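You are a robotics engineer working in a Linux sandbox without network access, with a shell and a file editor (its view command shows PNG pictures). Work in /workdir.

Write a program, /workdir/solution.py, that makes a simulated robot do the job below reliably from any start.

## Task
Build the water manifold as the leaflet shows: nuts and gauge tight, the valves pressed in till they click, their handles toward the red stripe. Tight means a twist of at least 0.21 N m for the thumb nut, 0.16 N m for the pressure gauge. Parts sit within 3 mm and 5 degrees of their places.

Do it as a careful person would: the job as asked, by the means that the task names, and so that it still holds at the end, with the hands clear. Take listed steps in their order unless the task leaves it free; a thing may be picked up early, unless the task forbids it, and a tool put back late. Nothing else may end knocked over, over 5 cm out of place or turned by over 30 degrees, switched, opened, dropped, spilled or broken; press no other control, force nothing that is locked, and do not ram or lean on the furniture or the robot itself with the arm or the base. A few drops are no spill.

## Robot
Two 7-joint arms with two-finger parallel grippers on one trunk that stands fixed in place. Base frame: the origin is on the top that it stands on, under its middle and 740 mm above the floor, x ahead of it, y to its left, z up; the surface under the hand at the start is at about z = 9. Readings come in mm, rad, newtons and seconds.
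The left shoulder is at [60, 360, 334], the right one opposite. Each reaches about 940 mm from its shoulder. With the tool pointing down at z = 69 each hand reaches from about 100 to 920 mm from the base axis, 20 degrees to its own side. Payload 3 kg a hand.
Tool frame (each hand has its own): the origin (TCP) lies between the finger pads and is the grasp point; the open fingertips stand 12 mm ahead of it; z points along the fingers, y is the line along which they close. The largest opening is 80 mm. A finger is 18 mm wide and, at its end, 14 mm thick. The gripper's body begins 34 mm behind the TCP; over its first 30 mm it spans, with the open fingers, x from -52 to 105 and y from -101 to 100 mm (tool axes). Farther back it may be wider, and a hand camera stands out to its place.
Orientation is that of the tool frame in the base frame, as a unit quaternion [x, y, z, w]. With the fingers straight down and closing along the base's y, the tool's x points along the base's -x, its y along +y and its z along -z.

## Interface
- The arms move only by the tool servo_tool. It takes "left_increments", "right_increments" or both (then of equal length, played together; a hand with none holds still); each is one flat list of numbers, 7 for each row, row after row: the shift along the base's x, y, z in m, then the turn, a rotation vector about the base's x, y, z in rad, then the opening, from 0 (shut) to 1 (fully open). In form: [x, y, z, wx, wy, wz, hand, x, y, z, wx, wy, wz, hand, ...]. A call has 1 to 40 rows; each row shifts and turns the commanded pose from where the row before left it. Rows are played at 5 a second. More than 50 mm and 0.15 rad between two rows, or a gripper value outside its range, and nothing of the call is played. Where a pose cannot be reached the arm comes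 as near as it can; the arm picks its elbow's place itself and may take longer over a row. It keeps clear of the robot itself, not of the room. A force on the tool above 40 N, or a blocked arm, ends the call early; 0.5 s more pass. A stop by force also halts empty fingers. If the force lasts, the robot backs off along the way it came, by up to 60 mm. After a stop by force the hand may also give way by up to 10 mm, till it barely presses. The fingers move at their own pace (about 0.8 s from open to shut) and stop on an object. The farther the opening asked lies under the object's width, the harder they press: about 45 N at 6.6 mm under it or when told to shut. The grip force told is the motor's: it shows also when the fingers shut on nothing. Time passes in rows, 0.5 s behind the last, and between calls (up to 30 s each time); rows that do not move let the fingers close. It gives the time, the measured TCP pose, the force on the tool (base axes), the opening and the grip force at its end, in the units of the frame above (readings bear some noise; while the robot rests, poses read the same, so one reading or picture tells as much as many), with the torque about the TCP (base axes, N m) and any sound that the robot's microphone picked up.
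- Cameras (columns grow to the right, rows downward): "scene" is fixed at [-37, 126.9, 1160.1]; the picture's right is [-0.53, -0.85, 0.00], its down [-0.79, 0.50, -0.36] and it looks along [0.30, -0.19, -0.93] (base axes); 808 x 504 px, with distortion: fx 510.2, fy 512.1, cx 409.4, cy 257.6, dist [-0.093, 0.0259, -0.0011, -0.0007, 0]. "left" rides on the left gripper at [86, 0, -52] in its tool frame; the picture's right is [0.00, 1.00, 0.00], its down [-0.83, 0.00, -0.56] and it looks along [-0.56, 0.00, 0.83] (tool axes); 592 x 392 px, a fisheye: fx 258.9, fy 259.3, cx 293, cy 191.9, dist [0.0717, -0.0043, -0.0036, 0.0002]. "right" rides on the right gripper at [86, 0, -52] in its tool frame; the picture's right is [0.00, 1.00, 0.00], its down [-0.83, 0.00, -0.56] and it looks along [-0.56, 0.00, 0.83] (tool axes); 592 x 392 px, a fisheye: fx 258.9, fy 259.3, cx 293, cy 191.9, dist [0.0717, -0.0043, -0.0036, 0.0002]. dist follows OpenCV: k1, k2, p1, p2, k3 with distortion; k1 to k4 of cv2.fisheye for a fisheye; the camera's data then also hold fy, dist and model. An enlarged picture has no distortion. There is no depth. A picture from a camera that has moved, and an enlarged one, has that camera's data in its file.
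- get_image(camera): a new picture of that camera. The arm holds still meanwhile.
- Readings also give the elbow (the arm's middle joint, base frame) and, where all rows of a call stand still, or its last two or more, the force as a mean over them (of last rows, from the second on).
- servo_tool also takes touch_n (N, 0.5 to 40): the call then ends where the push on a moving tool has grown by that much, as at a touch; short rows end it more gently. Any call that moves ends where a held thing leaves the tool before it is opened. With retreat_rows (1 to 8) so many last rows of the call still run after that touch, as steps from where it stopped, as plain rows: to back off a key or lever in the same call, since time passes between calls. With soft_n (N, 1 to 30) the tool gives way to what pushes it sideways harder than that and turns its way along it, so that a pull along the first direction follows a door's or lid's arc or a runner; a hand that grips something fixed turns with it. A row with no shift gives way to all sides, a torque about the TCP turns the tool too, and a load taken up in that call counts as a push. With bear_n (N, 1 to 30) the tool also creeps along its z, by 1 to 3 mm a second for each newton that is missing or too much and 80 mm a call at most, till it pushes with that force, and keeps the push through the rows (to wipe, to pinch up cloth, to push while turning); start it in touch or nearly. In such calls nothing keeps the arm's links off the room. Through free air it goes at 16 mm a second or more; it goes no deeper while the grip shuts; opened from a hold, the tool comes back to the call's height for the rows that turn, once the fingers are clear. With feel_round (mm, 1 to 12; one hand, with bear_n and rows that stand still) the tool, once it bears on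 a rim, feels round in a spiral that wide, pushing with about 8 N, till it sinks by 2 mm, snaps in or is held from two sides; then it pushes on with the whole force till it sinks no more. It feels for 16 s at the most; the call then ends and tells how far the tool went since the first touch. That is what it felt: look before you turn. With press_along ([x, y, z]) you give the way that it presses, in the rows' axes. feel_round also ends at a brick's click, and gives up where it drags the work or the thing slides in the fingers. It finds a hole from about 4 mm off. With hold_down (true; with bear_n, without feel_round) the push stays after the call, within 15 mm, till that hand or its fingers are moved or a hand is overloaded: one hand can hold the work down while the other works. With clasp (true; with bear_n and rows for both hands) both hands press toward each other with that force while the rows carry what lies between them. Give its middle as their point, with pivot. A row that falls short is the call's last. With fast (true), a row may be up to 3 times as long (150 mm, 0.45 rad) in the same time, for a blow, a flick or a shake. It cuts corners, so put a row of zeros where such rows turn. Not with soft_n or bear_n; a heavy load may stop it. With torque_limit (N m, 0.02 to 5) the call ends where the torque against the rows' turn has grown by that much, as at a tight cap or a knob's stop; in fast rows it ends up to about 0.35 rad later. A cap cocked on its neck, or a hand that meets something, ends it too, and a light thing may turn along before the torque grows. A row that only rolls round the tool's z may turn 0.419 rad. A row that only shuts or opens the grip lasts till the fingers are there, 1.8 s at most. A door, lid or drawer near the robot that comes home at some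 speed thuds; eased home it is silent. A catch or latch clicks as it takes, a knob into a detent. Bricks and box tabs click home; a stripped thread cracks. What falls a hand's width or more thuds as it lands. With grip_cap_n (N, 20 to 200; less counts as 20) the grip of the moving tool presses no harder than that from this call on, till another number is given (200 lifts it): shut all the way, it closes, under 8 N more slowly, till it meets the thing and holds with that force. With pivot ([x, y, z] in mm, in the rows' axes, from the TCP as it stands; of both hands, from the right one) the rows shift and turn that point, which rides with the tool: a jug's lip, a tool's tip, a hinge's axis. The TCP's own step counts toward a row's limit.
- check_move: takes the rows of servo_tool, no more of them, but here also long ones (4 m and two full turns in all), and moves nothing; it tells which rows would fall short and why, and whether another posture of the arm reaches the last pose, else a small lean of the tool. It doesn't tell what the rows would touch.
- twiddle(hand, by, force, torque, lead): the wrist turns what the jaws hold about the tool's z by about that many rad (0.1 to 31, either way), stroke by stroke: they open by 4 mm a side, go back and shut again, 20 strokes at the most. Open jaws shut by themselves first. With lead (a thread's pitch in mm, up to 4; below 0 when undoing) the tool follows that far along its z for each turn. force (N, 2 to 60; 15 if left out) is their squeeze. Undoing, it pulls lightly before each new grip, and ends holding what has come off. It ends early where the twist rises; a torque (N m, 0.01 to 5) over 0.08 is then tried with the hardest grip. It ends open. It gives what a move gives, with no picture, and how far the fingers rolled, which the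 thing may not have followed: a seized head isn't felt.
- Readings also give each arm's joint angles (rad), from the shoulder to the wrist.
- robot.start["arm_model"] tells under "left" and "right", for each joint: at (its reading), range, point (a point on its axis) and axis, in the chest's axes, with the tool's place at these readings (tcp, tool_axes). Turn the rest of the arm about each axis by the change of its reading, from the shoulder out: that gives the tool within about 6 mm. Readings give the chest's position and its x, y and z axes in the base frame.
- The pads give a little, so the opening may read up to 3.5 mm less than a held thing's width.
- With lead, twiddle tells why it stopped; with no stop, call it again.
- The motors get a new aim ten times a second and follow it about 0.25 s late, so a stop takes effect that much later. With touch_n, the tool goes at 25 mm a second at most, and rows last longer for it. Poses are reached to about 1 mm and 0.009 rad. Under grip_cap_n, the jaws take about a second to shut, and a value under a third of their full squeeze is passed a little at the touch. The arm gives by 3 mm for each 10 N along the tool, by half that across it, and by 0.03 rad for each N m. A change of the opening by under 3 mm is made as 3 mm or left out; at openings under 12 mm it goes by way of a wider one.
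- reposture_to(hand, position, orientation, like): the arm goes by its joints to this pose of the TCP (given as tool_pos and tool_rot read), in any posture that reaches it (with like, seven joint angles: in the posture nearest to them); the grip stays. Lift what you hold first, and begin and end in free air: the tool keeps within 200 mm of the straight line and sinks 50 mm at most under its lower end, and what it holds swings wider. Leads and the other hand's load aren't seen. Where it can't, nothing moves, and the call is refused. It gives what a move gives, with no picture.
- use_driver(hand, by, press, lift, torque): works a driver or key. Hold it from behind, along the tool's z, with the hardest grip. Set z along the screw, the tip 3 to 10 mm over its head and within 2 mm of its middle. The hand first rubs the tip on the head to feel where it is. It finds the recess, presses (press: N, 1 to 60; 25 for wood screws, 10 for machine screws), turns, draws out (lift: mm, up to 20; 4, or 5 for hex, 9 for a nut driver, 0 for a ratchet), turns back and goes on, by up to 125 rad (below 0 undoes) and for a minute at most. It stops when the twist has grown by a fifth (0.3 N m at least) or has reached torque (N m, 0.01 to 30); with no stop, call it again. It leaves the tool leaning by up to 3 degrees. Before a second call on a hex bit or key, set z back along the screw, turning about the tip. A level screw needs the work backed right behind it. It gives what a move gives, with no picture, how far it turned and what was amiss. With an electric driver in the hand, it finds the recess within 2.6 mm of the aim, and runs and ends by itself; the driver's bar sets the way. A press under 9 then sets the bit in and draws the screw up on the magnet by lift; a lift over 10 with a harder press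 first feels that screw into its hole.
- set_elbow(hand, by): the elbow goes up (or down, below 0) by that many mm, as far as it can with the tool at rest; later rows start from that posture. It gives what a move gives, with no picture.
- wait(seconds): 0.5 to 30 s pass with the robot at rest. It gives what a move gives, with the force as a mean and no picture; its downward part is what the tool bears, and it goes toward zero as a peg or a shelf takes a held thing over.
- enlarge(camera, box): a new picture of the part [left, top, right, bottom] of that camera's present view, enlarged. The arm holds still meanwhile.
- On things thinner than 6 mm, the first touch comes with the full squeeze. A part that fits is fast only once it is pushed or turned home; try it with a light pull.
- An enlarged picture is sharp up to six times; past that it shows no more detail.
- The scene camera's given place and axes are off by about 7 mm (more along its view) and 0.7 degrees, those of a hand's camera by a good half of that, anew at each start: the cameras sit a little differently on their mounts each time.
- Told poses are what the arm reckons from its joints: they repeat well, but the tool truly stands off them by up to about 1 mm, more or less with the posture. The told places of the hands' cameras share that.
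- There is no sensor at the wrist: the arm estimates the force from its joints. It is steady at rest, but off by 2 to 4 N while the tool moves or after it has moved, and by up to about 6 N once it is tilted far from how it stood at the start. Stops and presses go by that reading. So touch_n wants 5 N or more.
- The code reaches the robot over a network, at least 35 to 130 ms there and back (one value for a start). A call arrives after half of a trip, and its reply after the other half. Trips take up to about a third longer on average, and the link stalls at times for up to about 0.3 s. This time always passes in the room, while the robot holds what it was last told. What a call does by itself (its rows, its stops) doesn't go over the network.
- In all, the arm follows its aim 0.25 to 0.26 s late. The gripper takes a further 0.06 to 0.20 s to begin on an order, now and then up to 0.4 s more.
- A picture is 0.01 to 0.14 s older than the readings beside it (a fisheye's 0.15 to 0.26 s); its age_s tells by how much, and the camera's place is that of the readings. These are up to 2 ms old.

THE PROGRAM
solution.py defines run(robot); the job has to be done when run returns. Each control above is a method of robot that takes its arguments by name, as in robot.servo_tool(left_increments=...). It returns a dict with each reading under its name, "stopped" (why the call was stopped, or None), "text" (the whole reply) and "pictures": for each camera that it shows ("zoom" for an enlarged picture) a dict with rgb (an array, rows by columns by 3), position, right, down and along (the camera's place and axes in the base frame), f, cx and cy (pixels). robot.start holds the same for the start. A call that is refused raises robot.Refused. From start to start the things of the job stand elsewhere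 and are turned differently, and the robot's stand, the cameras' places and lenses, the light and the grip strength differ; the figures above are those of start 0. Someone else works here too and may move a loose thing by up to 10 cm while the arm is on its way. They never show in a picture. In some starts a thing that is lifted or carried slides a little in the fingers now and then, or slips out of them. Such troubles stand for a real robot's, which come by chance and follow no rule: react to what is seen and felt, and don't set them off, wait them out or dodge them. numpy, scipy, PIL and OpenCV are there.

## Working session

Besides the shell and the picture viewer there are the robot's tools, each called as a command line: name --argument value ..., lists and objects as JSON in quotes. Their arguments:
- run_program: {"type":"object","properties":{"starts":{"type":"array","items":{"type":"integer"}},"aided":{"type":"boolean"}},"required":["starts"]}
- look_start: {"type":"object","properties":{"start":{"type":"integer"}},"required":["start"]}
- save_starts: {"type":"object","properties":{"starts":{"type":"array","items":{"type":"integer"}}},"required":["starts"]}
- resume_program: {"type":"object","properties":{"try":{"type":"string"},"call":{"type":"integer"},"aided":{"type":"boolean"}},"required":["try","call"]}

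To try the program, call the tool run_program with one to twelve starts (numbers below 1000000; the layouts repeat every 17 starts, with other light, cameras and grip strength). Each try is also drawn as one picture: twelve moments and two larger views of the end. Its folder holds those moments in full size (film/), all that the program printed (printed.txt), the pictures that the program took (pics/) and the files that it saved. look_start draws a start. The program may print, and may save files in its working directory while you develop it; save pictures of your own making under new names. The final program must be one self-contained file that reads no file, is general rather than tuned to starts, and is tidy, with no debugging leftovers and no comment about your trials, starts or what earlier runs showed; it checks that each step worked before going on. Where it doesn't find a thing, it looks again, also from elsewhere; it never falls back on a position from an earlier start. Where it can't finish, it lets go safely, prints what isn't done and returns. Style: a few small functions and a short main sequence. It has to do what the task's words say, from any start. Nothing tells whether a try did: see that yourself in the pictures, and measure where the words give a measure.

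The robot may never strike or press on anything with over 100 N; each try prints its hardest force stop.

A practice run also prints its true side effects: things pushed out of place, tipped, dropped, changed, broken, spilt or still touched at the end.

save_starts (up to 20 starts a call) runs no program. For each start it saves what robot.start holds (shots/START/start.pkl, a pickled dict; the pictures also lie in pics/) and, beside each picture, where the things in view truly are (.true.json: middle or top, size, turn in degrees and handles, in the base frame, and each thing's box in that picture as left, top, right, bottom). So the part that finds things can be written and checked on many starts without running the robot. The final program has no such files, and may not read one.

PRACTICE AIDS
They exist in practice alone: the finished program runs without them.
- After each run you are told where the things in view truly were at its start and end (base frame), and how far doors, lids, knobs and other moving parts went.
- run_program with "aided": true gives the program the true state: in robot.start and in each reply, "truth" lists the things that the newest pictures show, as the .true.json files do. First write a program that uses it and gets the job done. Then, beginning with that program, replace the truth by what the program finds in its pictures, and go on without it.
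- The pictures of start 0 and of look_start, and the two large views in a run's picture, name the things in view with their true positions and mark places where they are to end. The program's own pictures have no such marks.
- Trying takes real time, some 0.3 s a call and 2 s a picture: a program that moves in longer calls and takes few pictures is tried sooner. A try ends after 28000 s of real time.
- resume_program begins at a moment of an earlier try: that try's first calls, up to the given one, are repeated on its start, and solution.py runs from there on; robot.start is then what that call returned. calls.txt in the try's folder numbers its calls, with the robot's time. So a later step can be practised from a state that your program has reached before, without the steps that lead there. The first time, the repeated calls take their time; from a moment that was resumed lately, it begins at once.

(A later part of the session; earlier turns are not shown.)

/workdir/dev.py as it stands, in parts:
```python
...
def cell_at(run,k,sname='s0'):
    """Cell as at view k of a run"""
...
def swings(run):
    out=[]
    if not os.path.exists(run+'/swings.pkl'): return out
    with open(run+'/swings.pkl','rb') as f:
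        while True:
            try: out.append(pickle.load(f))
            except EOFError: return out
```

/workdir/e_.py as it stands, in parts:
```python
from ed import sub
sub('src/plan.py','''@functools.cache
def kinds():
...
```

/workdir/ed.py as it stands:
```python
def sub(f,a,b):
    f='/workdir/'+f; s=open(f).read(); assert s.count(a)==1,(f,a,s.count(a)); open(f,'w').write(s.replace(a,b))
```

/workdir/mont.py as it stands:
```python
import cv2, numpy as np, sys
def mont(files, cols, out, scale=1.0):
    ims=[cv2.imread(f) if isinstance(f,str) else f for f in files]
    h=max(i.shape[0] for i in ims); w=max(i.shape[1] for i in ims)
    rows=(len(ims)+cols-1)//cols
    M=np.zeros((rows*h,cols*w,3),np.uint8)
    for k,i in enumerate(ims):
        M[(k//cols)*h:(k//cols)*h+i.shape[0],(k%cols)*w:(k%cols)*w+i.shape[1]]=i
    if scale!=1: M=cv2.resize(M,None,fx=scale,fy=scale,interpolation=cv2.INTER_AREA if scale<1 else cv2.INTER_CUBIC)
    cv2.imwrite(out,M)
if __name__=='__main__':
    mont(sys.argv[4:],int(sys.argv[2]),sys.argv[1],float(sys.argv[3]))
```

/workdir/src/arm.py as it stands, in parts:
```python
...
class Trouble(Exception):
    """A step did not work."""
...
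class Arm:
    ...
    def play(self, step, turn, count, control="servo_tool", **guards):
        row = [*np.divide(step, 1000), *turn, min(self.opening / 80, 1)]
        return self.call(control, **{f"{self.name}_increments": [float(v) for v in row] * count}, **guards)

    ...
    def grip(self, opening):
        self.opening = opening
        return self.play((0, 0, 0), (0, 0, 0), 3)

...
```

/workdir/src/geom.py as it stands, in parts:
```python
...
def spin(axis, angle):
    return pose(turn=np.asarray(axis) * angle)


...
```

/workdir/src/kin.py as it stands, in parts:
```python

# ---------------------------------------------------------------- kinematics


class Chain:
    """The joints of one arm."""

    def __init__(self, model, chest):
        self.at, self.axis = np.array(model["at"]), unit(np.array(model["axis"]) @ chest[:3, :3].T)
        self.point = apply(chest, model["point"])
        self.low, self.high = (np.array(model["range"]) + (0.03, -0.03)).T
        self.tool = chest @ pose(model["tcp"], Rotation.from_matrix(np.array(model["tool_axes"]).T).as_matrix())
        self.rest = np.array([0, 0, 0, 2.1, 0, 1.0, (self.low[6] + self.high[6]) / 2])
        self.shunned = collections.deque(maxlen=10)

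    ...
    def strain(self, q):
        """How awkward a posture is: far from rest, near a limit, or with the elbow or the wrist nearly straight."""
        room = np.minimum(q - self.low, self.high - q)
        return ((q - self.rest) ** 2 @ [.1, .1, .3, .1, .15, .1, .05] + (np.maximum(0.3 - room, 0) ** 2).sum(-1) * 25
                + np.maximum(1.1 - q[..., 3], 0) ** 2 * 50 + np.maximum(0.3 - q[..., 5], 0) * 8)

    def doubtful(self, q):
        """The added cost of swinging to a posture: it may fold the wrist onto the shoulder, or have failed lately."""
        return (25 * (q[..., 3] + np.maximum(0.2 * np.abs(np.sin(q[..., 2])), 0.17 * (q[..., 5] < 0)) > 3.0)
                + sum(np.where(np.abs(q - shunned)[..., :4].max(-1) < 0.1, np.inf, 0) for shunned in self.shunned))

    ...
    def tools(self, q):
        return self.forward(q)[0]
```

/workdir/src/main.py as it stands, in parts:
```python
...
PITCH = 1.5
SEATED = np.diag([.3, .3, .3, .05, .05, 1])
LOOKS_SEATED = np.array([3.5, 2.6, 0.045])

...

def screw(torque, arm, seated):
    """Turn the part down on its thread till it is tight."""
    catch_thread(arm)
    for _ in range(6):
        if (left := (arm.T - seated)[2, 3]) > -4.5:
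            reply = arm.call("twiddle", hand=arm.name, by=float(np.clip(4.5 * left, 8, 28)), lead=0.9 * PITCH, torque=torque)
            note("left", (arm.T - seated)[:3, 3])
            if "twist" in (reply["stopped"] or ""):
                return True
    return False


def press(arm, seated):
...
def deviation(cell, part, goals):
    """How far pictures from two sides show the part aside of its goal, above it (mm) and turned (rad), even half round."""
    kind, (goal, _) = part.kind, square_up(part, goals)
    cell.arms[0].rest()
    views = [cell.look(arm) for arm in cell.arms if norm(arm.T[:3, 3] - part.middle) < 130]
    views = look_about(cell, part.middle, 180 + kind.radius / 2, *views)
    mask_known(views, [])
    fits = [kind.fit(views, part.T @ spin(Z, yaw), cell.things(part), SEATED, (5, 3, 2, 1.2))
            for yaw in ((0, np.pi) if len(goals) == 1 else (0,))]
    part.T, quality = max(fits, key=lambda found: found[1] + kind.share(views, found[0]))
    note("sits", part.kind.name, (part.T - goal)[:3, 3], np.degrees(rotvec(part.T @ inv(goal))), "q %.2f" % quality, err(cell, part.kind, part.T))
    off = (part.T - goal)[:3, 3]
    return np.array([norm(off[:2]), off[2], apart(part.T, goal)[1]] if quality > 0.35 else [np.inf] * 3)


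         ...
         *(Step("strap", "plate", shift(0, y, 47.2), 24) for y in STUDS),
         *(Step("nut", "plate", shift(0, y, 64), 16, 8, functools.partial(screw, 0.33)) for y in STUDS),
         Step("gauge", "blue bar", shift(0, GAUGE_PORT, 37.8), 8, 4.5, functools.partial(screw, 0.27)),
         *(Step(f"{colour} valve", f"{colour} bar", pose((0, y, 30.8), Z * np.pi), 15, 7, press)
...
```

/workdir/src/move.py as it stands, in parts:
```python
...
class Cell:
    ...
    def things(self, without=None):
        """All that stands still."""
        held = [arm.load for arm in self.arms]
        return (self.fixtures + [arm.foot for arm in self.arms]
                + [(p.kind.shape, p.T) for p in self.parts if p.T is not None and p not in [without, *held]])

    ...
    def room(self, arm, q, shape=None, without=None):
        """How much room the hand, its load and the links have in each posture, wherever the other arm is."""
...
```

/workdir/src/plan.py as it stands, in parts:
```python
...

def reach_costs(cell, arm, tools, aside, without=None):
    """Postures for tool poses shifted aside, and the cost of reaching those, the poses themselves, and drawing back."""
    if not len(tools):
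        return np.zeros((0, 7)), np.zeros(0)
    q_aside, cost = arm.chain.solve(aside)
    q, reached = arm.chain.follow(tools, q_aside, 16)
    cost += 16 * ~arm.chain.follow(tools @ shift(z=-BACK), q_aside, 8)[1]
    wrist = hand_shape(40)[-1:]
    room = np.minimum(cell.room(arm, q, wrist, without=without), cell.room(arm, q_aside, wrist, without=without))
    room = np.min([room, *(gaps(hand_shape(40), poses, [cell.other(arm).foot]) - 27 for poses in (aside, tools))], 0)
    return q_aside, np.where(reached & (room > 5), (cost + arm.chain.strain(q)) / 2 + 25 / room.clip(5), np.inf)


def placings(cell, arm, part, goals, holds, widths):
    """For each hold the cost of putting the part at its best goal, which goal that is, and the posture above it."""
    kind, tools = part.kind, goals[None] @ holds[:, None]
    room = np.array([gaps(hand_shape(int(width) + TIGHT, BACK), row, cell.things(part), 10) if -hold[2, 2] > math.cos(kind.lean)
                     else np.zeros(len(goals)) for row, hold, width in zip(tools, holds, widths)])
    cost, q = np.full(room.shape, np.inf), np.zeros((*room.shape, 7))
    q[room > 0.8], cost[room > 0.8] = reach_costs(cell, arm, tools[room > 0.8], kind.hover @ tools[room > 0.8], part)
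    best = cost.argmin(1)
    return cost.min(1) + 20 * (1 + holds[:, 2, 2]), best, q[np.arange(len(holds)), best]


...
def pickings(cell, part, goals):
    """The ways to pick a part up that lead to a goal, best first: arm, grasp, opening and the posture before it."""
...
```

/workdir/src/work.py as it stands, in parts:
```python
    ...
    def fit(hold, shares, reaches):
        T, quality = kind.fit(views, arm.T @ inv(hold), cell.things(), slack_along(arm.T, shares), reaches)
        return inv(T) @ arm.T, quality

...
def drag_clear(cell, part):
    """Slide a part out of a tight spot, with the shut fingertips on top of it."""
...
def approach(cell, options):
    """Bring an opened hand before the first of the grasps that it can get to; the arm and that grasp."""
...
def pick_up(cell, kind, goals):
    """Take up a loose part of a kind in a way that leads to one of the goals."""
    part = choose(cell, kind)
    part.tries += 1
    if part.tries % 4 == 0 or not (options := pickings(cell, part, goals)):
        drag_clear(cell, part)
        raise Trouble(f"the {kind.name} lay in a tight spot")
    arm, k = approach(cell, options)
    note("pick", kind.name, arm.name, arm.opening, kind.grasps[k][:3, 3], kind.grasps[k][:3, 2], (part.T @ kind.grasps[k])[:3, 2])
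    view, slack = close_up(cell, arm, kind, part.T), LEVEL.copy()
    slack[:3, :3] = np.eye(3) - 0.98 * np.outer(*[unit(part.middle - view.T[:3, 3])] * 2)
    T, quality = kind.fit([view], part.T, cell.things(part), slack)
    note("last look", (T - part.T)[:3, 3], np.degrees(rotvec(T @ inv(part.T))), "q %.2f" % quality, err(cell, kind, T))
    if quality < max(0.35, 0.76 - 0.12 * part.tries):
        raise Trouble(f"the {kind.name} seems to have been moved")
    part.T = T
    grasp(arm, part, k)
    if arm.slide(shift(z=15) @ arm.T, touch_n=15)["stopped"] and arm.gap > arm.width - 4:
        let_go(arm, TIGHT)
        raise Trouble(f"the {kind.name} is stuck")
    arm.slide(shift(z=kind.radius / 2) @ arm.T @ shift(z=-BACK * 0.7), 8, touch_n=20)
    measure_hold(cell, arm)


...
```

```bash
cd /workdir && cat ksim.py; cat lg.sh rg.sh
```

```text
"""offline kinematic run of the planner with perfect perception"""
from pdata import *
import dev,time,collections
RES={r:p for r,H,p in pickle.load(open('/workdir/p1.pkl','rb'))}
LOG=[]
dev.note=lambda *a:LOG.append(' '.join(str(x) for x in a))
def fake_call(self,control,**k):
    cell=self.cell; cell.n[control]+=1
    if control=='reposture_to':
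        q=np.array(k['like']); o=cell.other(self)
        d=np.linalg.norm(self.chain.links(np.linspace(self.q,q,15))[1:,8,None]-o.chain.links(o.q[None])[0,:9],axis=2).min()
        if d<196: cell.n['refused']+=1; raise Trouble('refused')
        setq(self,q)
    if control=='check_move':
        T=pose(np.array(k[self.name+'_increments'][:3])*1000)@self.T; o=cell.other(self)
        f=gaps(hand_shape(round(self.gap))[:2],T,[self.foot,o.foot])[0]
        return dict(stopped=None,text='short by 5.0 mm' if f<30 and self.gap>50 else '')
    if control=='servo_tool':
        rows=np.reshape(k[self.name+'_increments'],(-1,7)); T=self.T; q=self.q[None]
        for r in rows:
            T=T.copy(); T[:3,3]+=r[:3]*1000; T[:3,:3]=cv2.Rodrigues(r[3:6])[0]@T[:3,:3]
        lo,hi=self.chain.low,self.chain.high; self.chain.low,self.chain.high=lo-.02,hi+.02
        q,ok=self.chain.follow(T[None],q,8); self.chain.low,self.chain.high=lo,hi
        if not ok[0]: cell.n['short']+=1; LOG.append('SHORT')
        g=rows[-1,6]*80
        if g==0: g=self.width if self.load else getattr(self,'expect',0)
        setq(self,q[0],g)
    return dict(stopped='twist' if control=='twiddle' else None,text='snap')
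Arm.call=fake_call
class V:
    def __init__(s,arm): s.T=arm.T@arm.camera
Cell.look=lambda self,arm,points=None:V(arm)
Looks.fit=lambda self,views,T,*a,**k:(T,1.0)
Looks.match=lambda self,views,T:(np.ones(1),np.ones(1))
dev.mask_known=lambda *a:None
dev.find_parts=lambda *a:None
dev.search=lambda kind,views,others,places,*known:known[0]
_grasp=dev.grasp
def g2(arm,part,k): arm.expect=part.kind.widths[k]; _grasp(arm,part,k)
dev.grasp=g2
def fast(arm,seated): arm.slide(seated); return True
for st in STEPS:
    if st.fasten: st.fasten=fast
def sits2(cell,part,goals):
    arm=min(cell.arms,key=lambda a:norm(a.T[:3,3]-part.middle))
    part.T=square_up(part,goals)[0]; look_about(cell,part.middle,180+part.kind.radius/2,cell.look(arm))
    if 'valve' in part.kind.name and arm.width==22: LOG.append('ROUND'); return np.array([0,0,.1])
    return np.zeros(3)
dev.deviation=sits2
def blame(cell,arm,q):
    other=cell.other(arm); q=q[None]; tool=arm.chain.forward(q)[0]; links=arm.chain.links(q); theirs=other.chain.links(other.q[None])[0]; sh=arm.shape(SWAY)
    out=why(cell,sh,tool,cell.things()+[(BALL,pose(p)) for p in [arm.chain.point[1],*links[0,2:6]]],6)+' |o '+why(cell,arm.shape(),tool,other.body(other.q)[:1],6)+' |f '+why(cell,sh,tool,[other.foot]+[(BALL,pose(p)) for p in theirs],18)
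    D=np.linalg.norm(links[0,:9,None]-theirs[:9],axis=2)
    if D.min()<206: out+=' links%s %.0f'%(np.array(np.unravel_index(D.argmin(),D.shape)),D.min())
    for solids,T in cell.things()+other.body(other.q)[:1]:
        for j,solid in enumerate(solids):
            g=solid.height(apply(inv(T),links[0,2:])).max(1)-LINK_RADIUS
            if T is not arm.foot[1] and g.min()<6: out+=' L%d-%s%d:%.0f'%(g.argmin()+2,tname(cell,solids),j,g.min())
    return out
_fw=dev.swing_to
def fw(cell,arm,goal):
    try: _fw(cell,arm,goal)
    except Trouble as e:
        r=cell.room_now(arm,np.array([arm.q,goal])); cell.n['noway']+=1
        LOG.append(f'NOWAY {e} {sys._getframe(1).f_code.co_name} rooms {r} from {arm.T[:3,3]} to {arm.chain.forward(goal[None])[0][0][:3,3]} q {goal} other {cell.other(arm).q} A: {blame(cell,arm,arm.q)} B: {blame(cell,arm,goal)}')
        raise
dev.swing_to=fw
_ftw=dev.first_that_works
def ftw(action,options):
    try: return _ftw(action,options)
    except Trouble: LOG.append(f'EXHAUSTED {sys._getframe(1).f_code.co_name} {len(options)}'); raise
dev.first_that_works=ftw
def setup(run,seed):
    cell,_=empty_cell(run); cell.n=collections.Counter(); rng=np.random.default_rng(seed); cell.rng=np.random.default_rng(seed)
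    for a in cell.arms: a.cell=cell
    for p,(n,T) in zip(cell.parts,RES[run]): p.T=T
    for p in cell.parts if seed else []:
        for _ in range(20):
            if p.kind.name=='nut' or abs(p.T[2,2])<.98 and abs(p.T[2,2])>.1: break
            c=p.middle*[1,1,0]; T=pose(c+[*rng.uniform(-70,70,2),0])@spin(Z,rng.uniform(-.5,.5))@pose(-c)@p.T
            if gaps(p.kind.shape,T,cell.things(p)[1:])[0]>12 and apply(T,p.kind.centre)[0]>100 and abs(apply(T,p.kind.centre)[1]-cell.plate.T[1,3])<720: p.T=T; break
    return cell
def one(job):
    run,seed=job; t0=time.time(); LOG.clear(); cell=setup(run,seed); out=[]
    for i,st in enumerate(STEPS):
        n=len(LOG); errs=[]
        for attempt in range(5):
            try: install(cell,st); break
            except Trouble as e:
                errs.append(str(e)[-11:]); LOG.append(f'TROUBLE {i} '+str(e))
                if attempt==0: pickle.dump(dict(run=run,parts=[(p.kind.name,p.T,bool(p.step)) for p in cell.parts],q=[a.q for a in cell.arms],step=i),open(f'/tmp/fail_{run.split("start")[1]}_{seed}_{i}.pkl','wb'))
                with contextlib.suppress(Trouble): recover(cell,keep=attempt%3<2)
        else:
            out.append(f'FAIL {i} {st.name} {errs}')
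            pickle.dump(dict(run=run,parts=[(p.kind.name,p.T,bool(p.step)) for p in cell.parts],q=[a.q for a in cell.arms],step=i),open(f'/tmp/fail_{run.split("start")[1]}_{seed}_{i}.pkl','wb'))
            for a in cell.arms: a.load=None
            p=[p for p in cell.parts if p.kind.name==st.name and not p.step][0]; p.T=goals_of(cell,st)[0]; p.step=True
            continue
        h=sum(l.startswith('taker') for l in LOG[n:])
        if errs or h>('valve' in st.name): out.append(f'{i}:{st.name} h{h} {errs or ""}')
    print(run[14:],seed,'%.0fs'%(time.time()-t0),'swings',cell.n['reposture_to'],'noway',cell.n['noway'],'ref',cell.n['refused'],'short',cell.n['short'],out,flush=True)
    open(f'/tmp/ksim_{run.split("start")[1]}_{seed}.txt','w').write('\n'.join(LOG))
if __name__=='__main__':
    import multiprocessing as mp
    seed=int(sys.argv[1]); runs=[r for r in RUNS[:17] if len(sys.argv)<3 or r.split('start')[1] in sys.argv[2:]]
    with mp.Pool(2) as P: P.map(one,[(r,seed) for r in runs],1)
#!/bin/bash
# lg.sh start [all]
d=$(ls -d /workdir/runs/${R:-*}_start$1 | tail -1); echo $d
if [ "$2" = all ]; then cat $d/log.txt; else grep -v " repost  .*gap [0-9.]* $\| get_im \| enlarg \|servo_ .*gap [0-9.]* $" $d/log.txt; fi | sed 's/the force on the tool changed by.*/TOUCH/; s/  */ /g' | cut -c1-${W:-220}
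#!/bin/bash
# rg.sh RUN START from to  : log lines of these calls
R=$1 W=${W:-190} /workdir/lg.sh $2 all | awk -v a=$3 -v b=$4 '$1 ~ /^[0-9]+$/ {n=$1+0} n>=a && n<=b' | head -${N:-70}
```

```bash
cd /workdir && export OMP_NUM_THREADS=1 OPENBLAS_NUM_THREADS=1 && cp -r src bak/src_l && cat > a_.py <<'E'
from dev import *
qs=[];
for run in sorted(glob.glob('runs/03[04]_start*')):
    sw=swings(run)
    q=np.array([d['q1'] for d in sw if d['ok']])
    dev_=[np.abs(d['q1']-d['q2']).max() for d in sw if d['ok']]
    print(run,len(q),[(q[:,1]<t).sum() for t in (-.7,-.85,-.91,-1,-1.1,-1.3)])
    qs+= [(a[1],b) for a,b in zip(q,dev_)]
qs=np.array(qs)
for lo,hi in [(-2,-1.3),(-1.3,-1.1),(-1.1,-1.0),(-1.0,-.95),(-.95,-.901),(-.901,-.85),(-.85,-.7),(-.7,0),(0,2)]:
    m=(qs[:,0]>=lo)&(qs[:,0]<hi); print(lo,hi,m.sum(),(qs[m,1]>.1).sum(), qs[m,1].max() if m.any() else '')
c=cell_at('runs/034_start96',20); print(c.arms[0].chain.low,c.arms[0].chain.high); print(c.arms[1].chain.low,c.arms[1].chain.high)
E
python3 a_.py
```

```text
runs/030_start82 229 [np.int64(10), np.int64(6), np.int64(2), np.int64(0), np.int64(0), np.int64(0)]
runs/030_start83 187 [np.int64(4), np.int64(0), np.int64(0), np.int64(0), np.int64(0), np.int64(0)]
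runs/030_start84 243 [np.int64(12), np.int64(6), np.int64(1), np.int64(1), np.int64(0), np.int64(0)]
runs/030_start85 237 [np.int64(14), np.int64(9), np.int64(0), np.int64(0), np.int64(0), np.int64(0)]
runs/030_start86 187 [np.int64(5), np.int64(4), np.int64(0), np.int64(0), np.int64(0), np.int64(0)]
runs/030_start87 197 [np.int64(17), np.int64(9), np.int64(4), np.int64(2), np.int64(1), np.int64(0)]
runs/030_start88 207 [np.int64(19), np.int64(13), np.int64(4), np.int64(2), np.int64(0), np.int64(0)]
runs/030_start90 249 [np.int64(17), np.int64(7), np.int64(1), np.int64(0), np.int64(0), np.int64(0)]
runs/030_start92 192 [np.int64(9), np.int64(4), np.int64(2), np.int64(1), np.int64(1), np.int64(1)]
runs/030_start94 148 [np.int64(4), np.int64(1), np.int64(0), np.int64(0), np.int64(0), np.int64(0)]
runs/030_start96 236 [np.int64(11), np.int64(6), np.int64(1), np.int64(1), np.int64(0), np.int64(0)]
runs/030_start97 200 [np.int64(9), np.int64(4), np.int64(0), np.int64(0), np.int64(0), np.int64(0)]
runs/034_start101 233 [np.int64(10), np.int64(3), np.int64(0), np.int64(0), np.int64(0), np.int64(0)]
runs/034_start103 193 [np.int64(8), np.int64(7), np.int64(0), np.int64(0), np.int64(0), np.int64(0)]
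runs/034_start105 201 [np.int64(14), np.int64(7), np.int64(3), np.int64(2), np.int64(1), np.int64(0)]
runs/034_start107 252 [np.int64(17), np.int64(9), np.int64(3), np.int64(3), np.int64(2), np.int64(0)]
runs/034_start110 233 [np.int64(17), np.int64(5), np.int64(1), np.int64(1), np.int64(0), np.int64(0)]
runs/034_start111 236 [np.int64(9), np.int64(5), np.int64(0), np.int64(0), np.int64(0), np.int64(0)]
runs/034_start113 182 [np.int64(3), np.int64(1), np.int64(0), np.int64(0), np.int64(0), np.int64(0)]
runs/034_start114 227 [np.int64(10), np.int64(3), np.int64(0), np.int64(0), np.int64(0), np.int64(0)]
runs/034_start94 209 [np.int64(7), np.int64(2), np.int64(0), np.int64(0), np.int64(0), np.int64(0)]
runs/034_start96 98 [np.int64(9), np.int64(9), np.int64(9), np.int64(8), np.int64(8), np.int64(0)]
runs/034_start98 247 [np.int64(34), np.int64(13), np.int64(7), np.int64(5), np.int64(4), np.int64(1)]
runs/034_start99 206 [np.int64(11), np.int64(6), np.int64(2), np.int64(0), np.int64(0), np.int64(0)]
-2 -1.3 2 1 0.6575117128176358
-1.3 -1.1 15 1 0.33346325182501385
-1.1 -1.0 9 1 0.7403896264001828
-1.0 -0.95 9 1 0.22340741070711986
-0.95 -0.901 6 1 0.43831446091242476
-0.901 -0.85 98 1 0.2622908157385544
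-0.85 -0.7 141 0 0.0737680521175964
-0.7 0 2474 75 0.7638093450199793
0 2 2275 114 0.37509368404444415
[-2.83 -1.7  -2.83  0.13 -2.83 -0.55 -3.62] [2.83 1.7  2.83 3.01 2.83 3.09 2.05]
[-2.83 -1.7  -2.83  0.13 -2.83 -0.55 -3.62] [2.83 1.7  2.83 3.01 2.83 3.09 2.05]
```

```bash
cd /workdir && cat > a_.py <<'E'
from ed import sub
sub('src/kin.py','''        self.low, self.high = (np.array(model["range"]) + (0.03, -0.03)).T
''','''        self.low, self.high = (np.array(model["range"]) + (0.03, -0.03)).T
        self.low[1] = max(self.low[1], -LEAN_BACK)
''')
sub('src/kin.py','''kinematics

''','''kinematics

LEAN_BACK = 0.95

''')
sub('src/plan.py','''def reach_costs(cell, arm, tools, aside, without=None):''','''def reach_costs(cell, arm, tools, aside, without=None, wary=0.5):''')
sub('src/plan.py','''    return q_aside, np.where(reached & (room > 5), (cost + arm.chain.strain(q)) / 2 + 25 / room.clip(5), np.inf)
''','''    cost = (cost + arm.chain.strain(q)) / 2 + wary * np.maximum(arm.chain.doubtful(q), arm.chain.doubtful(q_aside))
    return q_aside, np.where(reached & (room > 5), cost + 25 / room.clip(5), np.inf)
''')
sub('src/plan.py','''kind.hover @ tools[room > 0.8], part)''','''kind.hover @ tools[room > 0.8], part, 4)''')
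sub('src/main.py','''    fits = [kind.fit(views, part.T @ spin(Z, yaw), cell.things(part), SEATED, (5, 3, 2, 1.2))
''','''    slack = np.diag([.3, .3, .3, .05, .05, 1 if len(goals) < 3 else 1e-4])
    fits = [kind.fit(views, part.T @ spin(Z, yaw), cell.things(part), slack, (5, 3, 2, 1.2))
''')
sub('src/main.py','''SEATED = np.diag([.3, .3, .3, .05, .05, 1])
''','')
sub('src/main.py','''def screw(torque, arm, seated):
    """Turn the part down on its thread till it is tight."""
''','''def last_stroke(arm, angle):
    """Take a new grip and turn on as far as the fingers hold."""
    arm.opening = arm.gap
    arm.play((0, 0, 0), Z * angle / 4, 4)
    arm.grip(0)
    arm.play((0, 0, 0), -Z * angle / 10, 10)


def screw(torque, beyond, arm, seated):
    """Turn the part down on its thread till it is tight, and by an angle beyond that."""
''')
sub('src/main.py','''            if "twist" in (reply["stopped"] or ""):
                return True
''','''            if "twist" in (reply["stopped"] or ""):
                if beyond:
                    last_stroke(arm, beyond)
                return True
''')
sub('src/main.py','partial(screw, 0.33)','partial(screw, 0.33, 0.4)')
sub('src/main.py','partial(screw, 0.27)','partial(screw, 0.27, 0)')
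sub('src/work.py','''    if part.tries % 4 == 0 or not (options := pickings(cell, part, goals)):
        drag_clear(cell, part)
        raise Trouble(f"the {kind.name} lay in a tight spot")
    arm, k = approach(cell, options)
''','''    try:
        arm, k = approach(cell, pickings(cell, part, goals) if part.tries % 4 else [])
    except NoWay:
        drag_clear(cell, part)
        raise Trouble(f"the {kind.name} lay in a tight spot") from None
''')
E
python3 a_.py; sed -n '/def fit/,/^    def /p' src/see.py; grep -n "FREE\b\|LEVEL\b\|def slack_along" src/*.py | head
```

```text
    def fit(self, views, T, others, slack, reaches=(4, 2, 1.2)):
        """The pose near T whose outline fits the edges in the pictures, and the share of the outline that does."""
        def misfits(x):
            return np.concatenate([misfit(view, found, self.moved(T, slack @ x)) for view, found in zip(views, edges)])

        x = np.zeros(6)
        for reach in reaches:
            edges = [find_edges(view, self.shape, self.moved(T, slack @ x), others + view.robot, reach, min(self.step / 3, 3))
                     for view in views]
            weights = np.concatenate([found[3] for found in edges])
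            if len(weights) < 12:
                return T, 0.0
            x = robust_fit(misfits, x, weights, reach)
        return self.moved(T, slack @ x), float(np.mean(weights * (np.abs(misfits(x)) < reaches[-1] / 2)))


def robust_fit(misfits, x, weights, reach):
    """The small x that makes the weighted misfits least, heeding little those that are far off."""
    for _ in range(3):
        heed = np.sqrt(weights / (1 + (misfits(x) * 3 / reach) ** 2))
        x = least_squares(lambda x: np.concatenate([misfits(x) * heed, 0.1 * x]), x, method="lm", max_nfev=8 * len(x)).x
    return x


def slack_along(T, shares):
    """How freely (0 to 1) a pose may shift along and turn about the axes of T."""
    return np.kron(np.eye(2), T[:3, :3]) * shares


FREE, LEVEL = np.eye(6), np.diag([1, 1, .004, .002, .002, 1])
src/find.py:36:    T = best_poses(looks, views, poses, LEVEL)[0]
src/find.py:62:        leaning = slack is FREE or (unit(np.array(kind.ups)) @ T[2, :3]).max() < 0.98
src/find.py:69:    poses = best_poses(kind, views, np.array([*rest_poses(kind, places), *known]), LEVEL)
src/find.py:70:    found = [judged(T, LEVEL) for T in poses]
src/find.py:74:        found += [judged(T, FREE) for T in best_poses(kind, views, (middles[:, None] @ turns).reshape(-1, 4, 4), FREE)]
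src/find.py:76:        found += [judged(T, FREE) for T in kind.distinct(views, max(found, key=lambda pair: pair[0])[1] @ quarters, 4)]
src/find.py:88:            cell.plate = Part(Looks(PLATE, 6), looks.fit([view], T, [], LEVEL, (10, 6, 4))[0])
src/find.py:110:        return pose(x[:3] / 3, x[3:6] / 1500), plate.kind.moved(plate.T, LEVEL @ x[6:])
src/find.py:159:        cell.fixtures.append((shape, looks.fit(views, T, cell.things(), LEVEL, (10, 5, 3))[0]))
src/see.py:144:def slack_along(T, shares):
```

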